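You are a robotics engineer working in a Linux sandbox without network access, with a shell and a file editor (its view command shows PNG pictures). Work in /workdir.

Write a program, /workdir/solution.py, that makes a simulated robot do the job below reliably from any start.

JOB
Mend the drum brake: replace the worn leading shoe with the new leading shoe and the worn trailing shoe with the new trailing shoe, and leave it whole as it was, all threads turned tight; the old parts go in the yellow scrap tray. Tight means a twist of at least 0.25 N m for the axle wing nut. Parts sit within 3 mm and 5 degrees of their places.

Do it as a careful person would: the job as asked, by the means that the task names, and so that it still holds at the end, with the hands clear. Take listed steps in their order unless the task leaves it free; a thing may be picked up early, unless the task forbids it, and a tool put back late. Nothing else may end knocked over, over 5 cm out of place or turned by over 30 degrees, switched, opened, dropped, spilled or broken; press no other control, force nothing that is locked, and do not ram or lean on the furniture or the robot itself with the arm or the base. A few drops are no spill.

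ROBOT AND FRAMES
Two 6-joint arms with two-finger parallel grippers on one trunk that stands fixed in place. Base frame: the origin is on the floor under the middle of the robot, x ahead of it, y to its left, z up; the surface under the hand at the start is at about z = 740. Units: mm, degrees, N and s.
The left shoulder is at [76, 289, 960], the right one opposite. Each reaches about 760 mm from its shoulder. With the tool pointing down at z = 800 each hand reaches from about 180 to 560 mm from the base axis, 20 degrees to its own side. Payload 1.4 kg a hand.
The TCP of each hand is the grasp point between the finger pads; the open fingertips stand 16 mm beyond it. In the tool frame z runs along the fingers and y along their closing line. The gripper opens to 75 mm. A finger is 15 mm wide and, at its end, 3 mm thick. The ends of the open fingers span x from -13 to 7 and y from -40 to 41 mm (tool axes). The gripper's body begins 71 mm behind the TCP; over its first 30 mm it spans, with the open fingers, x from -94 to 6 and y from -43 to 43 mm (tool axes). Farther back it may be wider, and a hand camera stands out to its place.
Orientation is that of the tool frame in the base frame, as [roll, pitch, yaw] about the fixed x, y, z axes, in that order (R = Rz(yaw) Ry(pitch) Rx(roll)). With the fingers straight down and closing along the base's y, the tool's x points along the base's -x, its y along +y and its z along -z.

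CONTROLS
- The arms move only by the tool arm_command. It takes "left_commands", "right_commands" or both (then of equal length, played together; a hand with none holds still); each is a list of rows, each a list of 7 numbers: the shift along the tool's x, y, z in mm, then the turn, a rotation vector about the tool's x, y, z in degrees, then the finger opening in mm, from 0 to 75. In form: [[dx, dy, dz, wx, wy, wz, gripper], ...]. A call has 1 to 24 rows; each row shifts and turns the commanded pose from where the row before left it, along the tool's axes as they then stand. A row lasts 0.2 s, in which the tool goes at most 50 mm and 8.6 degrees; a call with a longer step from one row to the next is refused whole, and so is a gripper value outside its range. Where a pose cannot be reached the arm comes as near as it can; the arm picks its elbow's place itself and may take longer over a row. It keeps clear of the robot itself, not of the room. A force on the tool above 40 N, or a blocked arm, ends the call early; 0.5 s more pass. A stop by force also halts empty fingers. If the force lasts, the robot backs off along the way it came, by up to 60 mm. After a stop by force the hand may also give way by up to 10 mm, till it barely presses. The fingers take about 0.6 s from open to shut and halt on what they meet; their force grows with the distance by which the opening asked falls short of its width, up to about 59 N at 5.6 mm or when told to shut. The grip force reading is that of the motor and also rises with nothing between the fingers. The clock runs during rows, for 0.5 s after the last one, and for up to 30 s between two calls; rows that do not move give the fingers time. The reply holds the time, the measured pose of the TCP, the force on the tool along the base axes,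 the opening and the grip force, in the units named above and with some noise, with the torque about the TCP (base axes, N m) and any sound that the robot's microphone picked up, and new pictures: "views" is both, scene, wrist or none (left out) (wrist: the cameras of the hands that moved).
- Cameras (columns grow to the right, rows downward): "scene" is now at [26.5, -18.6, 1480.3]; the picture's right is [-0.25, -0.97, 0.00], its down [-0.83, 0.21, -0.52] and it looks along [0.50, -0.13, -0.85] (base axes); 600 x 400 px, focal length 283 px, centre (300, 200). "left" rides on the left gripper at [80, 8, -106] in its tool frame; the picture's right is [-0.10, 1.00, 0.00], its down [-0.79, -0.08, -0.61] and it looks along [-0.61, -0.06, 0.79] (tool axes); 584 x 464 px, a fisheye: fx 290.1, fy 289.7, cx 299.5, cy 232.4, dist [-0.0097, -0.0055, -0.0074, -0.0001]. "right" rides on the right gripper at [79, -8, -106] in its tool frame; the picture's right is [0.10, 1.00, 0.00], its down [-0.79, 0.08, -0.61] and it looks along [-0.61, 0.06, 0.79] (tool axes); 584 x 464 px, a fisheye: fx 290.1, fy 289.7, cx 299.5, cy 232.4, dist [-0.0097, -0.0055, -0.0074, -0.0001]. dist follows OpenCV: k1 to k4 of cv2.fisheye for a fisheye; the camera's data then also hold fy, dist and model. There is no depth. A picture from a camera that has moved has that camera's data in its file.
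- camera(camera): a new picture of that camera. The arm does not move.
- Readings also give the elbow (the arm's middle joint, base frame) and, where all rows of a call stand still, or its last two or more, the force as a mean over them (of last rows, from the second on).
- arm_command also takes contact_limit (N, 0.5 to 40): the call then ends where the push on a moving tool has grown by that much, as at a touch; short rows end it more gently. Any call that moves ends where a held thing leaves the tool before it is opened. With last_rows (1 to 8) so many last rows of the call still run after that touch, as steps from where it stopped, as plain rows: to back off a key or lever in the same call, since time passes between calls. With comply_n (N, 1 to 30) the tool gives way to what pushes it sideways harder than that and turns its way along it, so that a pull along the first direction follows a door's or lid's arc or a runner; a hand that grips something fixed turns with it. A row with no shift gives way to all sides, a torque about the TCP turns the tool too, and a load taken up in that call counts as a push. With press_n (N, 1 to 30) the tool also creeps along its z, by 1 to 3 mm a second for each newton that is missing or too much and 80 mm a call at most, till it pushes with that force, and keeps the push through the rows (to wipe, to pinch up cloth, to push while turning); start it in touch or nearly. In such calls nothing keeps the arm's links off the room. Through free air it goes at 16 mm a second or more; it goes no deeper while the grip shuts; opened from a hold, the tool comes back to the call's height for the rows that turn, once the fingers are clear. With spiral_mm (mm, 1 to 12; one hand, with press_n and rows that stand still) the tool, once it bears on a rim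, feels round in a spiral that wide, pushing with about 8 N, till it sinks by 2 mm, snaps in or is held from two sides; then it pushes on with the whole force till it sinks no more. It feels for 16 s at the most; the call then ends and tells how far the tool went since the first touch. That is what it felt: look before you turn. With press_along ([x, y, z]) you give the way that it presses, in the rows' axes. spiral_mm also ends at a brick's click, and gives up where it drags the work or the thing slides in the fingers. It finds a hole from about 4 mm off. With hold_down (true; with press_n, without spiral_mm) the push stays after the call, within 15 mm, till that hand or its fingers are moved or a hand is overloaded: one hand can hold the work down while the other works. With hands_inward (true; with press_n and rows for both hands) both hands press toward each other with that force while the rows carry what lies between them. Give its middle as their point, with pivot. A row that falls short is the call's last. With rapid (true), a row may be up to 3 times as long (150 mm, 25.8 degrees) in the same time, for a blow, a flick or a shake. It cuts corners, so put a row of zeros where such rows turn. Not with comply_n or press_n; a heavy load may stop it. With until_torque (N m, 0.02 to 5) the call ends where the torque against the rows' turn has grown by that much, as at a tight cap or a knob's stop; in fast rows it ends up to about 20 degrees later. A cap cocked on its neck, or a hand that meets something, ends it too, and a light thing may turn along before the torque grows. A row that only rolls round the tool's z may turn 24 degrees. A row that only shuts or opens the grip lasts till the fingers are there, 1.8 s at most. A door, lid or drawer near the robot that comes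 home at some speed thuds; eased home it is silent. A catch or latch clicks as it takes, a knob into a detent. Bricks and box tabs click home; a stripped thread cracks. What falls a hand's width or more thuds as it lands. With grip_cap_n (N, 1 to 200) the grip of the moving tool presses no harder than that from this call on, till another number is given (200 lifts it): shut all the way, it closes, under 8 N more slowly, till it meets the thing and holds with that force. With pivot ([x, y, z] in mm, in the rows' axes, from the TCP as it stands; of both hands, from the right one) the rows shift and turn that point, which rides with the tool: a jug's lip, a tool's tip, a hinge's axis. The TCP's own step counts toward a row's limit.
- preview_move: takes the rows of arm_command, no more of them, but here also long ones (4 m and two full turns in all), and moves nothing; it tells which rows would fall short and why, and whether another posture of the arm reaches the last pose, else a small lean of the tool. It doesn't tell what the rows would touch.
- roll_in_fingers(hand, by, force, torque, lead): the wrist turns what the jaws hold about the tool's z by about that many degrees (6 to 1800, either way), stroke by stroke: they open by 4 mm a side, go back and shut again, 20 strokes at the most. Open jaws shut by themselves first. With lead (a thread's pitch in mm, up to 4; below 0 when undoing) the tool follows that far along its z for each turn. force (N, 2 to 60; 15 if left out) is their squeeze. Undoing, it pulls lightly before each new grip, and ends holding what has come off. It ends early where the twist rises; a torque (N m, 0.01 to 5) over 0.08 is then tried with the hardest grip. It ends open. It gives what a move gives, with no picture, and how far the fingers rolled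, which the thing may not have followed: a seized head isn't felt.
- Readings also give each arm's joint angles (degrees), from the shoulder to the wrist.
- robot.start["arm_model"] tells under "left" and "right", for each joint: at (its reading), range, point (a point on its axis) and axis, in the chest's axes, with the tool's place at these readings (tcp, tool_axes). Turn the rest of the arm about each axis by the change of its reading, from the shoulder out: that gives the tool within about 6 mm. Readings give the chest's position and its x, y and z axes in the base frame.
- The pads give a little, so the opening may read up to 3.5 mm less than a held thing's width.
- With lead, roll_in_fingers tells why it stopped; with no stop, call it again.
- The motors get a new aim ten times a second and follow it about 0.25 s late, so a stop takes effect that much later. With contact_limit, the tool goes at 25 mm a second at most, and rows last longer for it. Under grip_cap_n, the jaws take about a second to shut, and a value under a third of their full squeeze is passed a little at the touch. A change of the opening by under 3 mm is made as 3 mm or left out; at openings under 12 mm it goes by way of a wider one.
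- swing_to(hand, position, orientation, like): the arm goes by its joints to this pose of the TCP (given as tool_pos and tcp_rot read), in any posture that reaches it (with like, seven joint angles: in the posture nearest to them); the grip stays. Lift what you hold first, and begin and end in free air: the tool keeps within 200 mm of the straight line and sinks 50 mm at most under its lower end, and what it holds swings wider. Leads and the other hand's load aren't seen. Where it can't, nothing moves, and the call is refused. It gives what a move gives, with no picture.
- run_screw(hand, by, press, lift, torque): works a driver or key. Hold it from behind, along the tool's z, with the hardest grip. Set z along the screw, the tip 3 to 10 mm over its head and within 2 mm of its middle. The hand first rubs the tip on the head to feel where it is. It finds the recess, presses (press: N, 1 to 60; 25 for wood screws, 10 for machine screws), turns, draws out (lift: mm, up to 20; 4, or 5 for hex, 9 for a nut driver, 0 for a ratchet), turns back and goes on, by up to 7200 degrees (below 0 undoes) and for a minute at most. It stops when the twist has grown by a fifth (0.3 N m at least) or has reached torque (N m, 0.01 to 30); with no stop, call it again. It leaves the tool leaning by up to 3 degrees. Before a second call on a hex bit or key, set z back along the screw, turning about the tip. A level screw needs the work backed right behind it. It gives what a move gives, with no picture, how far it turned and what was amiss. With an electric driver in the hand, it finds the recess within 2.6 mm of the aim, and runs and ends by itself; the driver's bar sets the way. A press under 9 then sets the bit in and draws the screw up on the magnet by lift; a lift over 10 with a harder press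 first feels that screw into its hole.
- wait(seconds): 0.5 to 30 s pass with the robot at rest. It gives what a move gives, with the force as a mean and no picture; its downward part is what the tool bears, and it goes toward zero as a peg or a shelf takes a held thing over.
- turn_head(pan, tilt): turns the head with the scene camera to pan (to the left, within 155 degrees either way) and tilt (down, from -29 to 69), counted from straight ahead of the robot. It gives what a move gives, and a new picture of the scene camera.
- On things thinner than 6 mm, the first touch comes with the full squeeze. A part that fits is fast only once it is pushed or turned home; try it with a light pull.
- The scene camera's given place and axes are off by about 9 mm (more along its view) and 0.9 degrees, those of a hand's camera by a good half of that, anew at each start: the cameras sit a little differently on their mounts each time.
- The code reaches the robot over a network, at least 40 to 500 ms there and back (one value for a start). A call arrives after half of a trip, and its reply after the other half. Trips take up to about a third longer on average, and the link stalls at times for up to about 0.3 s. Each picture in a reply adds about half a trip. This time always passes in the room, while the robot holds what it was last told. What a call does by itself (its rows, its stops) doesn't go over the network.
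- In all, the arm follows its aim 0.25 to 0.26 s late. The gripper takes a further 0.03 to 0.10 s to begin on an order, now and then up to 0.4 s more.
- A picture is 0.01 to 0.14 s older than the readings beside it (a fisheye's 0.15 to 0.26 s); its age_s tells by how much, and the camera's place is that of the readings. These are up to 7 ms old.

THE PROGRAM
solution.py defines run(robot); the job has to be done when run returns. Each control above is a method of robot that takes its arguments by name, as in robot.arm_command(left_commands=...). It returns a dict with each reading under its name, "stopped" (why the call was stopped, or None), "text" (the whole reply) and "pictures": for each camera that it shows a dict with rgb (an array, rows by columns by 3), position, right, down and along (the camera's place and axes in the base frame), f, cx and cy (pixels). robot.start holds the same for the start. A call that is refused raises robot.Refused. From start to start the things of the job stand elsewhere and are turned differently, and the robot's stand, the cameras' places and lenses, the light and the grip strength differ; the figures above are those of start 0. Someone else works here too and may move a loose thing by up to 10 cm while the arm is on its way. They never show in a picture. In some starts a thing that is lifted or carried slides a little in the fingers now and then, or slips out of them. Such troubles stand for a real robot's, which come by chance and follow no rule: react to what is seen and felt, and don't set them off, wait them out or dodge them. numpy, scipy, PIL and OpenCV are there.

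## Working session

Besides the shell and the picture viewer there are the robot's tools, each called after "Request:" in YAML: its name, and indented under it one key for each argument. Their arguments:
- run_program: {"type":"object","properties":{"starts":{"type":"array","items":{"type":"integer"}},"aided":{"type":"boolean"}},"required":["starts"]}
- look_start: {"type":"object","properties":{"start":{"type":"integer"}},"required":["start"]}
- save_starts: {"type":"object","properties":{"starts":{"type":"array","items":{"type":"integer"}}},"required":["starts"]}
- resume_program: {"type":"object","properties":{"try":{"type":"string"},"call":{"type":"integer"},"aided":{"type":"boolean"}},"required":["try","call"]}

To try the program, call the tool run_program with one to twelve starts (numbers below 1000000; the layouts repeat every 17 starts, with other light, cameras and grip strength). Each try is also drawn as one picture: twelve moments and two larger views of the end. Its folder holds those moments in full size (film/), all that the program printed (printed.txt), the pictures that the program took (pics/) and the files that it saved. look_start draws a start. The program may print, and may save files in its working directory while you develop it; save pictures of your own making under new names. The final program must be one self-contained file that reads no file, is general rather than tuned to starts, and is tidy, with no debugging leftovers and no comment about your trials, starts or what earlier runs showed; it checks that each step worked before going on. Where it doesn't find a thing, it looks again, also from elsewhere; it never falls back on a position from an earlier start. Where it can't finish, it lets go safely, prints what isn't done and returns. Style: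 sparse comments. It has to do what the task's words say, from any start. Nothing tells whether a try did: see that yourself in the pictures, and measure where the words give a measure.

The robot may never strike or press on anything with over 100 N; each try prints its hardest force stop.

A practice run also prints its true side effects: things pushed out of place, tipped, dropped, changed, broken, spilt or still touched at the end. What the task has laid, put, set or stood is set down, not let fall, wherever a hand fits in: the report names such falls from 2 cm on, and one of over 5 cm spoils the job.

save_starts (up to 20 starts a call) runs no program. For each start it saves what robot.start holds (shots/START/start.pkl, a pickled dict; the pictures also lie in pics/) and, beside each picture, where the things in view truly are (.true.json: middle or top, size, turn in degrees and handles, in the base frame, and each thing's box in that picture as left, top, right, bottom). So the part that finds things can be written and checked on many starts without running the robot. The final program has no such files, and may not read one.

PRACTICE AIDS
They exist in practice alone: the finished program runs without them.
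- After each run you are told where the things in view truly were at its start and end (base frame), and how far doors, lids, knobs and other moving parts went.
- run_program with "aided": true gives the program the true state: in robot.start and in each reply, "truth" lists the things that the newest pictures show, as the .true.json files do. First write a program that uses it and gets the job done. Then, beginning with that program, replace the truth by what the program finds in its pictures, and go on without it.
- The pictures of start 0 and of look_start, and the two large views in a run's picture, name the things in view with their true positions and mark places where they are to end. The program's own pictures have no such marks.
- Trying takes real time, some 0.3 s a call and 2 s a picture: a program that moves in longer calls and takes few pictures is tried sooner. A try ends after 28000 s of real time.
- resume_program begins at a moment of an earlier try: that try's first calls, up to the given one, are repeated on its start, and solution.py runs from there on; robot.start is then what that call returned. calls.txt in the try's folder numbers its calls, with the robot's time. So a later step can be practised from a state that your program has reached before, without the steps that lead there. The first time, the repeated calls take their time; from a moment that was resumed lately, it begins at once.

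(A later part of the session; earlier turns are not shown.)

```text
truly, at the start (base frame, mm): brake back plate middle [520.0, 93.0, 798.0], turned -84.0 degrees; new leading shoe middle [474.0, 296.0, 758.0], turned -90.0 degrees; new trailing shoe middle [474.0, 378.0, 758.0], turned 90.0 degrees; brake drum middle [520.0, 93.0, 807.0], turned -84.0 degrees; axle wing nut middle [520.0, 93.0, 849.0], turned -84.0 degrees; tray top [525.0, -167.0, 744.0], turned -52.0 degrees; yellow scrap tray middle [525.0, -167.0, 757.0], turned -52.0 degrees; brake parts board middle [545.0, 392.0, 749.0], turned -90.0 degrees
truly, at the end (base frame, mm): brake back plate middle [520.0, 93.0, 798.0], turned -84.0 degrees; new leading shoe middle [474.0, 296.0, 758.0], turned -90.0 degrees; new trailing shoe middle [474.0, 378.0, 758.0], turned 90.0 degrees; red horseshoe spring middle [279.0, -104.0, 746.0], turned 175.0 degrees; brake drum middle [350.0, 75.0, 770.0], turned -98.0 degrees; axle wing nut middle [355.0, 207.0, 752.0], turned -18.0 degrees; worn leading shoe middle [522.0, 67.0, 785.0], turned -83.0 degrees; worn trailing shoe middle [516.0, 119.0, 785.0], turned 97.0 degrees; tray top [525.0, -167.0, 744.0], turned -52.0 degrees; yellow scrap tray middle [525.0, -167.0, 757.0], turned -52.0 degrees; brake parts board middle [545.0, 392.0, 749.0], turned -90.0 degrees
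t by 30.0 mm and 0.0 degrees)'}
  !! call 332 arm_command {'left hand out of reach, approached as far as the arm can': 'row 1 (row 1: the arm would meet the other arm; short by 30.0 mm and 0.0 degrees)'}
    MISHAP the left hand is held up @332
FAILED 3 take out the spring Trouble(Mishap('the left hand is held up')) @332
    place 0 0 6.01 -61.07 @332
  !! call 334 arm_command {'left hand out of reach, approached as far as the arm can': 'row 1 (row 1: the arm would meet the other arm; short by 13.0 mm and 1.0 degrees)'}
  !! call 335 arm_command {'left hand out of reach, approached as far as the arm can': 'row 1 (row 1: the arm would meet the other arm; short by 30.0 mm and 0.0 degrees)'}
  !! call 336 arm_command {'left hand out of reach, approached as far as the arm can': 'row 1 (row 1: the arm would meet the other arm; short by 29.0 mm and 0.0 degrees)'}
  !! call 337 arm_command {'left hand out of reach, approached as far as the arm can': 'row 1 (row 1: the arm would meet the other arm; short by 29.0 mm and 0.0 degrees)'}
  !! call 338 arm_command {'left hand out of reach, approached as far as the arm can': 'row 1 (row 1: the arm would meet the other arm; short by 29.0 mm and 0.0 degrees)'}
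  !! call 339 arm_command {'left hand out of reach, approached as far as the arm can': 'row 1 (row 1: the arm would meet the other arm; short by 29.0 mm and 0.0 degrees)'}
  !! call 340 arm_command {'left hand out of reach, approached as far as the arm can': 'row 1 (row 1: the arm would meet the other arm; short by 30.0 mm and 0.0 degrees)'}
  !! call 341 arm_command {'heard': 'thud'}
    truth brake back plate [520.0, 93.0, 798.0] yaw -84.0 tilt 0 [740.0, 856.0]
    truth new leading shoe [474.0, 296.0, 758.0] yaw -90.0 tilt 0 [749.0, 767.0]
    truth new trailing shoe [474.0, 378.0, 758.0] yaw 90.0 tilt 180 [749.0, 767.0]
    truth brake drum [350.0, 75.0, 770.0] yaw -98.0 tilt 0 [740.0, 800.0]
    truth axle wing nut [355.0, 207.0, 752.0] yaw -18.0 tilt 0 [740.0, 764.0]
    truth yellow scrap tray [525.0, -167.0, 757.0] yaw -52.0 tilt 0 [740.0, 775.0]
    truth brake parts board [545.0, 392.0, 749.0] yaw -90.0 tilt 0 [740.0, 759.0]
    truth drum brake leaflet [823.0, 146.0, 873.0] yaw -90.0 tilt 0 [740.0, 1005.0]
    truth red horseshoe spring [279.0, -104.0, 746.0] yaw 175.0 tilt 180 [740.0, 751.0]
    truth worn leading shoe [522.0, 67.0, 785.0] yaw -83.0 tilt 0 [776.0, 794.0]
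    truth worn trailing shoe [516.0, 119.0, 785.0] yaw 97.0 tilt 180 [776.0, 794.0]

start 216: the program ran to its end; ended at 1249 s after 649 calls; force stops 0; side effects: none; picture: runs/030_start216/film.png
truly, at the start (base frame, mm): brake back plate middle [508.0, 35.0, 798.0], turned -81.0 degrees; new leading shoe middle [480.0, 259.0, 758.0], turned -91.0 degrees; new trailing shoe middle [481.0, 342.0, 758.0], turned 89.0 degrees; brake drum middle [508.0, 35.0, 807.0], turned -81.0 degrees; axle wing nut middle [508.0, 35.0, 849.0], turned -81.0 degrees; tray top [468.0, -204.0, 744.0], turned -115.0 degrees; yellow scrap tray middle [468.0, -204.0, 757.0], turned -115.0 degrees; brake parts board middle [551.0, 355.0, 749.0], turned -91.0 degrees
truly, at the end (base frame, mm): brake back plate middle [508.0, 35.0, 798.0], turned -81.0 degrees; brake drum middle [509.0, 35.0, 807.0], turned -77.0 degrees; axle wing nut middle [508.0, 35.0, 849.0], turned -19.0 degrees; worn leading shoe middle [450.0, -241.0, 753.0], turned -114.0 degrees; worn trailing shoe middle [484.0, -165.0, 753.0], turned 64.0 degrees; tray top [468.0, -204.0, 744.0], turned -115.0 degrees; yellow scrap tray middle [468.0, -204.0, 757.0], turned -115.0 degrees; brake parts board middle [551.0, 355.0, 749.0], turned -91.0 degrees
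ut sup 0.72 sh 0.95 d [-0.  -0.1 -0.1  0.2 -0.5  2.9] @613
    turn 16 -93 47.2 0.04 False 97.97 @616
   143 l see brake sup 0.87 sh 0.86 d [-0.1 -0.5 -0.3 -0.   0.  -0.1] at [501.6  33.4   0.2] [-0.2  0.1  9. ] @619
   144 l meas nut sup 0.70 sh 0.95 d [ 0.3 -0.1  0.1  0.3  0.2  1.3] @619
    turn 15 -91 17.6 0.0 False 97.66 @622
   145 l see brake sup 0.87 sh 0.89 d [-0.4  0.2 -0.4 -0.   0.   0. ] at [501.6  33.4   0.2] [-0.2  0.1  9. ] @625
   146 l meas nut sup 0.69 sh 0.93 d [ 0.   0.1  0.1 -0.4  0.3 -0.9] @625
    turn 13 -88 46.8 0.05 False 97.41 @628
   147 l see brake sup 0.91 sh 0.85 d [-0.1 -0.8  0.3 -0.  -0.  -0.1] at [501.6  33.3   0.2] [-0.2  0.1  9. ] @631
   148 l meas nut sup 0.79 sh 0.95 d [-0.2  0.1 -0.2 -0.2 -0.   0.2] @631
  !! call 635 arm_command {'stopped': 'stopped in row 9 (left hand): the torque grew by the amount asked; the commanded pose is now the measured one'}
    turn 14 -34 17.3 -0.02 True 97.09 @635
    turn -20 -4 17.3 0.21 False 97.08 @636
    turn -24 -3 17.3 0.29 False 97.06 @637
    turn -27 -3 17.6 0.25 False 97.05 @638
    turn -30 -3 17.6 0.28 False 97.04 @639
    turn -34 -4 17.6 0.24 False 97.02 @640
    turn -37 -4 17.6 0.3 False 97.01 @641
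    turn -41 -3 17.6 0.36 False 96.99 @642
    turn -44 -2 17.6 0.43 False 96.98 @643
    turn -47 -2 17.6 0.49 False 96.97 @644
    turn -49 -2 17.6 0.54 False 96.96 @645
   149 l see brake sup 0.95 sh 0.92 d [ 0.7  1.   0.1  0.   0.2 -0.1] at [501.6  33.3   0.2] [-0.2  0.1  9. ] @648
   150 l meas nut sup 0.83 sh 0.95 d [ 0.  -0.1  0.1 -0.2  0.1 31.6] @648
STEP 12 take the hands away @648 t 1245
    truth brake back plate [508.0, 35.0, 798.0] yaw -81.0 tilt 0 [740.0, 856.0]
    truth new leading shoe [512.0, 8.0, 785.0] yaw -80.0 tilt 0 [776.0, 794.0]
    truth new trailing shoe [504.0, 61.0, 785.0] yaw 99.0 tilt 180 [776.0, 794.0]
    truth brake drum [509.0, 35.0, 807.0] yaw -77.0 tilt 0 [777.0, 837.0]
    truth axle wing nut [508.0, 35.0, 849.0] yaw -19.0 tilt 0 [837.0, 861.0]
    truth yellow scrap tray [468.0, -204.0, 757.0] yaw -115.0 tilt 0 [740.0, 775.0]
    truth brake parts board [551.0, 355.0, 749.0] yaw -91.0 tilt 0 [740.0, 759.0]
    truth drum brake leaflet [827.0, 94.0, 873.0] yaw -92.0 tilt 0 [740.0, 1005.0]
    truth red horseshoe spring [512.0, 35.0, 785.0] yaw -80.0 tilt 0 [780.0, 791.0]
    truth worn leading shoe [450.0, -241.0, 753.0] yaw -114.0 tilt 0 [744.0, 762.0]
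    truth worn trailing shoe [484.0, -165.0, 753.0] yaw 64.0 tilt 180 [744.0, 762.0]

start 217: the program ran to its end; ended at 1728 s after 733 calls; force stops 0; side effects: none; picture: runs/030_start217/film.png
truly, at the start (base frame, mm): brake back plate middle [512.0, 18.0, 798.0], turned -95.0 degrees; new leading shoe middle [475.0, 196.0, 758.0], turned -90.0 degrees; new trailing shoe middle [475.0, 278.0, 758.0], turned 90.0 degrees; brake drum middle [512.0, 18.0, 807.0], turned -95.0 degrees; axle wing nut middle [512.0, 18.0, 849.0], turned -95.0 degrees; tray top [467.0, -282.0, 744.0], turned -59.0 degrees; yellow scrap tray middle [467.0, -282.0, 757.0], turned -59.0 degrees; brake parts board middle [545.0, 292.0, 749.0], turned -90.0 degrees
truly, at the end (base frame, mm): brake back plate middle [512.0, 18.0, 798.0], turned -95.0 degrees; brake drum middle [512.0, 18.0, 807.0], turned -96.0 degrees; axle wing nut middle [512.0, 18.0, 849.0], turned -22.0 degrees; worn leading shoe middle [484.0, -317.0, 753.0], turned -59.0 degrees; worn trailing shoe middle [445.0, -249.0, 753.0], turned 121.0 degrees; tray top [467.0, -282.0, 744.0], turned -59.0 degrees; yellow scrap tray middle [467.0, -282.0, 757.0], turned -59.0 degrees; brake parts board middle [545.0, 292.0, 749.0], turned -90.0 degrees
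696
   150 l meas nut sup 0.56 sh 0.95 d [-0.  -0.   0.4  0.4 -0.6 -1.3] @696
    turn 11 -88 47.0 0.06 False 98.29 @699
    turn 12 -90 17.8 0.05 False 97.91 @703
   151 l see brake sup 0.75 sh 0.88 d [ 0.3  0.8  0.1 -0.1 -0.1  0.1] at [506.   19.9  -0.2] [-0.1  0.2 -4.7] @706
   152 l meas nut sup 0.65 sh 0.95 d [-0.   0.1 -0.1 -0.1  0.4  1.1] @706
    turn 13 -91 46.6 0.06 False 97.41 @709
   153 l see brake sup 0.76 sh 0.83 d [-0.6 -0.6 -0.5  0.1  0.1 -0.1] at [506.   19.9  -0.2] [-0.1  0.2 -4.7] @712
   154 l meas nut sup 0.65 sh 0.95 d [-0.2  0.1 -0.2 -0.2 -0.   2.2] @712
  !! call 715 arm_command {'stopped': 'stopped in row 6 (left hand): the torque grew by the amount asked; the commanded pose is now the measured one'}
    turn 15 -21 17.8 0.02 True 97.12 @715
    turn -6 -4 17.8 0.09 False 97.1 @716
    turn -10 -5 17.8 0.03 False 97.08 @717
    turn -16 -5 17.4 0.05 False 97.06 @718
    turn -20 -4 17.4 0.16 False 97.04 @719
    turn -25 -4 17.4 0.25 False 97.03 @720
    turn -28 -3 17.4 0.29 False 97.01 @721
    turn -31 -4 17.8 0.27 False 97.0 @722
    turn -35 -4 17.8 0.19 False 96.98 @723
    turn -39 -4 17.8 0.18 False 96.97 @724
    turn -43 -3 17.8 0.27 False 96.95 @725
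    turn -46 -3 17.8 0.33 False 96.94 @726
    turn -49 -2 17.8 0.46 False 96.93 @727
    turn -51 -2 17.8 0.46 False 96.92 @728
    turn -54 -2 17.8 0.56 False 96.91 @729
   155 l see brake sup 0.82 sh 0.90 d [ 0.   0.4  0.5 -0.1 -0.  -0.2] at [506.   19.9  -0.2] [-0.1  0.2 -4.7] @732
   156 l meas nut sup 0.77 sh 0.95 d [-0.1 -0.   0.  -0.1  0.1 32.9] @732
STEP 12 take the hands away @732 t 1722
    truth brake back plate [512.0, 18.0, 798.0] yaw -95.0 tilt 0 [740.0, 856.0]
    truth new leading shoe [509.0, -9.0, 785.0] yaw -94.0 tilt 0 [776.0, 794.0]
    truth new trailing shoe [514.0, 45.0, 785.0] yaw 84.0 tilt 180 [776.0, 794.0]
    truth brake drum [512.0, 18.0, 807.0] yaw -96.0 tilt 0 [777.0, 837.0]
    truth axle wing nut [512.0, 18.0, 849.0] yaw -22.0 tilt 0 [837.0, 861.0]
    truth yellow scrap tray [467.0, -282.0, 757.0] yaw -59.0 tilt 0 [740.0, 775.0]
    truth brake parts board [545.0, 292.0, 749.0] yaw -90.0 tilt 0 [740.0, 759.0]
    truth drum brake leaflet [815.0, 39.0, 873.0] yaw -92.0 tilt 0 [740.0, 1005.0]
    truth red horseshoe spring [515.0, 18.0, 785.0] yaw -95.0 tilt 0 [780.0, 791.0]
    truth worn leading shoe [484.0, -317.0, 753.0] yaw -59.0 tilt 0 [744.0, 762.0]
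    truth worn trailing shoe [445.0, -249.0, 753.0] yaw 121.0 tilt 180 [744.0, 762.0]

start 218: the program ran to its end; ended at 1303 s after 670 calls; force stops 0; side effects: none; picture: runs/030_start218/film.png
truly, at the start (base frame, mm): brake back plate middle [485.0, 27.0, 798.0], turned -90.0 degrees; new leading shoe middle [475.0, 196.0, 758.0], turned -90.0 degrees; new trailing shoe middle [475.0, 278.0, 758.0], turned 90.0 degrees; brake drum middle [485.0, 27.0, 807.0], turned -90.0 degrees; axle wing nut middle [485.0, 27.0, 849.0], turned -90.0 degrees; tray top [444.0, -267.0, 744.0], turned -120.0 degrees; yellow scrap tray middle [444.0, -267.0, 757.0], turned -120.0 degrees; brake parts board middle [545.0, 292.0, 749.0], turned -90.0 degrees
truly, at the end (base frame, mm): brake back plate middle [485.0, 27.0, 798.0], turned -90.0 degrees; brake drum middle [485.0, 27.0, 807.0], turned -90.0 degrees; axle wing nut middle [485.0, 27.0, 849.0], turned -22.0 degrees; worn leading shoe middle [423.0, -300.0, 753.0], turned -120.0 degrees; worn trailing shoe middle [460.0, -231.0, 753.0], turned 61.0 degrees; tray top [444.0, -267.0, 744.0], turned -120.0 degrees; yellow scrap tray middle [444.0, -267.0, 757.0], turned -120.0 degrees; brake parts board middle [545.0, 292.0, 749.0], turned -90.0 degrees
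 0.79 sh 0.84 d [ 0.   0.3  0.   0.1 -0.  -0. ] at [470.8  27.2  -0.2] [ 0.   0.2 -0.1] @637
   152 l meas nut sup 0.74 sh 0.95 d [-0.2  0.1 -0.  -0.1 -0.   2.3] @637
    turn 13 -92 17.9 0.01 False 97.69 @641
   153 l see brake sup 0.80 sh 0.87 d [-0.4 -0.2 -0.1 -0.   0.1 -0. ] at [470.8  27.2  -0.2] [ 0.   0.2 -0.1] @644
   154 l meas nut sup 0.64 sh 0.95 d [-0.  -0.   0.1  0.3 -0.5 -1.7] @644
    turn 9 -88 46.7 0.01 False 97.45 @647
   155 l see brake sup 0.78 sh 0.84 d [ 0.5  0.   0.1 -0.  -0.1 -0. ] at [470.8  27.2  -0.2] [ 0.   0.2 -0.1] @650
   156 l meas nut sup 0.69 sh 0.95 d [ 0.1 -0.  -0.4  0.   0.   0.3] @650
  !! call 653 arm_command {'stopped': 'stopped in row 5 (left hand): the torque grew by the amount asked; the commanded pose is now the measured one'}
    turn 11 -18 17.9 0.03 True 97.0 @653
    turn -7 -4 17.9 0.23 False 96.98 @654
    turn -11 -4 17.5 0.09 False 96.96 @655
    turn -16 -5 17.5 0.07 False 96.94 @656
    turn -20 -4 17.5 0.19 False 96.92 @657
    turn -24 -4 17.5 0.3 False 96.91 @658
    turn -28 -3 17.5 0.3 False 96.89 @659
    turn -32 -3 17.5 0.33 False 96.88 @660
    turn -35 -4 17.9 0.29 False 96.87 @661
    turn -39 -4 17.9 0.3 False 96.85 @662
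    turn -42 -3 17.9 0.38 False 96.84 @663
    turn -45 -3 17.9 0.43 False 96.83 @664
    turn -48 -3 17.9 0.45 False 96.82 @665
    turn -50 -2 17.9 0.52 False 96.81 @666
   157 l see brake sup 0.82 sh 0.91 d [-1.3 -1.8 -0.3 -0.2  0.1 -0.4] at [470.8  27.2  -0.2] [ 0.   0.2 -0.1] @669
   158 l meas nut sup 0.75 sh 0.95 d [-0.1 -0.1  0.4  0.1 -0.3 30.2] @669
STEP 12 take the hands away @669 t 1299
    truth brake back plate [485.0, 27.0, 798.0] yaw -90.0 tilt 0 [740.0, 856.0]
    truth new leading shoe [485.0, 0.0, 785.0] yaw -89.0 tilt 0 [776.0, 794.0]
    truth new trailing shoe [485.0, 53.0, 785.0] yaw 90.0 tilt 180 [776.0, 794.0]
    truth brake drum [485.0, 27.0, 807.0] yaw -90.0 tilt 0 [777.0, 837.0]
    truth axle wing nut [485.0, 27.0, 849.0] yaw -22.0 tilt 0 [837.0, 861.0]
    truth yellow scrap tray [444.0, -267.0, 757.0] yaw -120.0 tilt 0 [740.0, 775.0]
    truth brake parts board [545.0, 292.0, 749.0] yaw -90.0 tilt 0 [740.0, 759.0]
    truth drum brake leaflet [824.0, 61.0, 873.0] yaw -91.0 tilt 0 [740.0, 1005.0]
    truth red horseshoe spring [489.0, 26.0, 785.0] yaw -90.0 tilt 0 [780.0, 791.0]
    truth worn leading shoe [423.0, -300.0, 753.0] yaw -120.0 tilt 0 [744.0, 762.0]
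    truth worn trailing shoe [460.0, -231.0, 753.0] yaw 61.0 tilt 180 [744.0, 762.0]

start 219: the program ran to its end; ended at 1448 s after 636 calls; force stops 0; side effects: none; picture: runs/030_start219/film.png
truly, at the start (base frame, mm): brake back plate middle [495.0, -56.0, 798.0], turned -86.0 degrees; new leading shoe middle [475.0, 146.0, 758.0], turned -90.0 degrees; new trailing shoe middle [475.0, 228.0, 758.0], turned 90.0 degrees; brake drum middle [495.0, -56.0, 807.0], turned -86.0 degrees; axle wing nut middle [495.0, -56.0, 849.0], turned -86.0 degrees; tray top [481.0, -296.0, 744.0], turned -78.0 degrees; yellow scrap tray middle [481.0, -296.0, 757.0], turned -78.0 degrees; brake parts board middle [545.0, 242.0, 749.0], turned -90.0 degrees
truly, at the end (base frame, mm): brake back plate middle [495.0, -56.0, 798.0], turned -86.0 degrees; new leading shoe middle [497.0, -82.0, 785.0], turned -86.0 degrees; new trailing shoe middle [493.0, -29.0, 785.0], turned 93.0 degrees; red horseshoe spring middle [499.0, -56.0, 785.0], turned -86.0 degrees; brake drum middle [495.0, -56.0, 807.0], turned -86.0 degrees; axle wing nut middle [495.0, -56.0, 849.0], turned 44.0 degrees; worn leading shoe middle [488.0, -336.0, 753.0], turned -77.0 degrees; worn trailing shoe middle [470.0, -256.0, 753.0], turned 102.0 degrees; tray top [481.0, -296.0, 744.0], turned -78.0 degrees; yellow scrap tray middle [481.0, -296.0, 757.0], turned -78.0 degrees; brake parts board middle [545.0, 242.0, 749.0], turned -90.0 degrees
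e sup 0.94 sh 0.91 d [ 0.2 -0.1 -0.2 -0.  -0.1  0. ] at [492.6 -58.7  -0.4] [-0.   0.1  3.9] @601
   142 r meas nut sup 0.70 sh 0.93 d [-0.  -0.   0.  -0.4  0.2  1.2] @601
    turn 75 -91 46.9 0.03 False 98.36 @604
    turn 73 -90 17.7 0.03 False 97.99 @608
   143 r see brake sup 0.91 sh 0.89 d [-0.   0.3  0.   0.   0.1 -0. ] at [492.6 -58.7  -0.4] [-0.   0.1  3.9] @611
   144 r meas nut sup 0.68 sh 0.93 d [ 0.  -0.  -0.1  0.3 -0.1  0.4] @611
    turn 74 -91 46.9 0.02 False 97.5 @614
   145 r see brake sup 0.92 sh 0.89 d [-0.3 -0.2 -0.1 -0.   0.1  0. ] at [492.6 -58.7  -0.4] [-0.   0.1  3.9] @617
   146 r meas nut sup 0.79 sh 0.95 d [ 0.2 -0.   0.1  0.   0.3  0.1] @617
  !! call 620 arm_command {'stopped': 'stopped in row 5 (right hand): the torque grew by the amount asked; the commanded pose is now the measured one'}
    turn 74 -17 17.7 -0.03 True 97.49 @620
    turn 56 -4 17.7 0.22 False 97.47 @621
    turn 52 -4 17.7 0.2 False 97.46 @622
    turn 49 -5 17.6 0.08 False 97.44 @623
    turn 44 -4 17.4 0.19 False 97.42 @624
    turn 40 -4 17.2 0.3 False 97.4 @625
    turn 36 -3 17.2 0.36 False 97.39 @626
    turn 33 -3 17.4 0.31 False 97.38 @627
    turn 30 -3 17.6 0.4 False 97.36 @628
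    turn 27 -3 17.6 0.39 False 97.35 @629
    turn 24 -3 17.7 0.32 False 97.34 @630
    turn 20 -3 17.8 0.35 False 97.32 @631
    turn 17 -2 17.8 0.5 False 97.31 @632
   147 r see brake sup 0.90 sh 0.91 d [ 0.9 -0.2  0.1 -0.1 -0.2 -0.2] at [492.6 -58.7  -0.4] [-0.   0.1  3.9] @635
   148 r meas nut sup 0.82 sh 0.94 d [ 0.2  0.3  0.3 -0.1  0.4 29.2] @635
STEP 12 take the hands away @635 t 1443
    truth brake back plate [495.0, -56.0, 798.0] yaw -86.0 tilt 0 [740.0, 856.0]
    truth new leading shoe [497.0, -82.0, 785.0] yaw -86.0 tilt 0 [776.0, 794.0]
    truth new trailing shoe [493.0, -29.0, 785.0] yaw 93.0 tilt 180 [776.0, 794.0]
    truth brake drum [495.0, -56.0, 807.0] yaw -86.0 tilt 0 [777.0, 837.0]
    truth axle wing nut [495.0, -56.0, 849.0] yaw 44.0 tilt 0 [837.0, 861.0]
    truth yellow scrap tray [481.0, -296.0, 757.0] yaw -78.0 tilt 0 [740.0, 775.0]
    truth brake parts board [545.0, 242.0, 749.0] yaw -90.0 tilt 0 [740.0, 759.0]
    truth drum brake leaflet [830.0, -9.0, 873.0] yaw -91.0 tilt 0 [740.0, 1005.0]
    truth red horseshoe spring [499.0, -56.0, 785.0] yaw -86.0 tilt 0 [780.0, 791.0]
    truth worn leading shoe [488.0, -336.0, 753.0] yaw -77.0 tilt 0 [744.0, 762.0]
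    truth worn trailing shoe [470.0, -256.0, 753.0] yaw 102.0 tilt 180 [744.0, 762.0]

start 220: the program ran to its end; ended at 1333 s after 699 calls; force stops 0; side effects: none; picture: runs/030_start220/film.png
truly, at the start (base frame, mm): brake back plate middle [524.0, 70.0, 798.0], turned -86.0 degrees; new leading shoe middle [475.0, 246.0, 758.0], turned -90.0 degrees; new trailing shoe middle [475.0, 328.0, 758.0], turned 90.0 degrees; brake drum middle [524.0, 70.0, 807.0], turned -86.0 degrees; axle wing nut middle [524.0, 70.0, 849.0], turned -86.0 degrees; tray top [487.0, -157.0, 744.0], turned -101.0 degrees; yellow scrap tray middle [487.0, -157.0, 757.0], turned -101.0 degrees; brake parts board middle [545.0, 342.0, 749.0], turned -90.0 degrees
truly, at the end (base frame, mm): brake back plate middle [524.0, 70.0, 798.0], turned -86.0 degrees; brake drum middle [524.0, 70.0, 807.0], turned -87.0 degrees; axle wing nut middle [524.0, 70.0, 849.0], turned -14.0 degrees; worn leading shoe middle [476.0, -199.0, 753.0], turned -101.0 degrees; worn trailing shoe middle [495.0, -118.0, 753.0], turned 79.0 degrees; tray top [487.0, -157.0, 744.0], turned -101.0 degrees; yellow scrap tray middle [487.0, -157.0, 757.0], turned -101.0 degrees; brake parts board middle [545.0, 342.0, 749.0], turned -90.0 degrees
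.90 sh 0.88 d [-0.2 -0.  -0.  -0.1 -0.1 -0.1] at [528.8  66.2  -0.2] [-0.  -0.   3.3] @667
   148 l meas nut sup 0.81 sh 0.95 d [-0.1 -0.  -0.  -0.2 -0.1  0.8] @667
    turn 19 -91 17.9 0.05 False 97.66 @670
   149 l see brake sup 0.88 sh 0.90 d [-0.   0.3 -0.   0.1  0.   0.1] at [528.8  66.2  -0.2] [-0.  -0.   3.3] @673
   150 l meas nut sup 0.77 sh 0.94 d [-0.1 -0.3  0.  -0.2 -0.3 -0.5] @673
    turn 18 -89 46.8 0.02 False 97.3 @676
   151 l see brake sup 0.86 sh 0.89 d [-0.6 -0.8 -0.   0.   0.  -0.1] at [528.8  66.2  -0.2] [-0.  -0.   3.3] @679
   152 l meas nut sup 0.83 sh 0.95 d [ 0.1  0.  -0.   0.2  0.1  1.2] @679
  !! call 682 arm_command {'stopped': 'stopped in row 6 (left hand): the torque grew by the amount asked; the commanded pose is now the measured one'}
    turn 20 -21 17.9 -0.03 True 97.17 @682
    turn -1 -5 17.6 0.16 False 97.16 @683
    turn -6 -5 17.6 0.17 False 97.14 @684
    turn -11 -5 17.6 0.09 False 97.12 @685
    turn -15 -4 17.2 0.23 False 97.1 @686
    turn -20 -4 17.6 0.27 False 97.08 @687
    turn -23 -3 17.6 0.35 False 97.07 @688
    turn -27 -3 17.6 0.3 False 97.06 @689
    turn -30 -3 17.6 0.28 False 97.04 @690
    turn -33 -4 17.9 0.19 False 97.03 @691
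    turn -37 -4 17.9 0.24 False 97.01 @692
    turn -41 -3 17.9 0.35 False 97.0 @693
    turn -44 -3 17.9 0.44 False 96.99 @694
    turn -47 -2 17.9 0.53 False 96.98 @695
   153 l see brake sup 0.93 sh 0.92 d [ 0.5  1.2 -0.1  0.1  0.1  0. ] at [528.8  66.2  -0.2] [-0.  -0.   3.3] @698
   154 l meas nut sup 0.88 sh 0.95 d [ 0.1  0.2  0.4 -0.5 -0.1 34.5] @698
STEP 12 take the hands away @698 t 1329
    truth brake back plate [524.0, 70.0, 798.0] yaw -86.0 tilt 0 [740.0, 856.0]
    truth new leading shoe [526.0, 44.0, 785.0] yaw -85.0 tilt 0 [776.0, 794.0]
    truth new trailing shoe [522.0, 97.0, 785.0] yaw 93.0 tilt 180 [776.0, 794.0]
    truth brake drum [524.0, 70.0, 807.0] yaw -87.0 tilt 0 [777.0, 837.0]
    truth axle wing nut [524.0, 70.0, 849.0] yaw -14.0 tilt 0 [837.0, 861.0]
    truth yellow scrap tray [487.0, -157.0, 757.0] yaw -101.0 tilt 0 [740.0, 775.0]
    truth brake parts board [545.0, 342.0, 749.0] yaw -90.0 tilt 0 [740.0, 759.0]
    truth drum brake leaflet [819.0, 92.0, 873.0] yaw -90.0 tilt 0 [740.0, 1005.0]
    truth worn leading shoe [476.0, -199.0, 753.0] yaw -101.0 tilt 0 [744.0, 762.0]
    truth worn trailing shoe [495.0, -118.0, 753.0] yaw 79.0 tilt 180 [744.0, 762.0]
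    truth red horseshoe spring [527.0, 71.0, 785.0] yaw -86.0 tilt 0 [780.0, 791.0]
```

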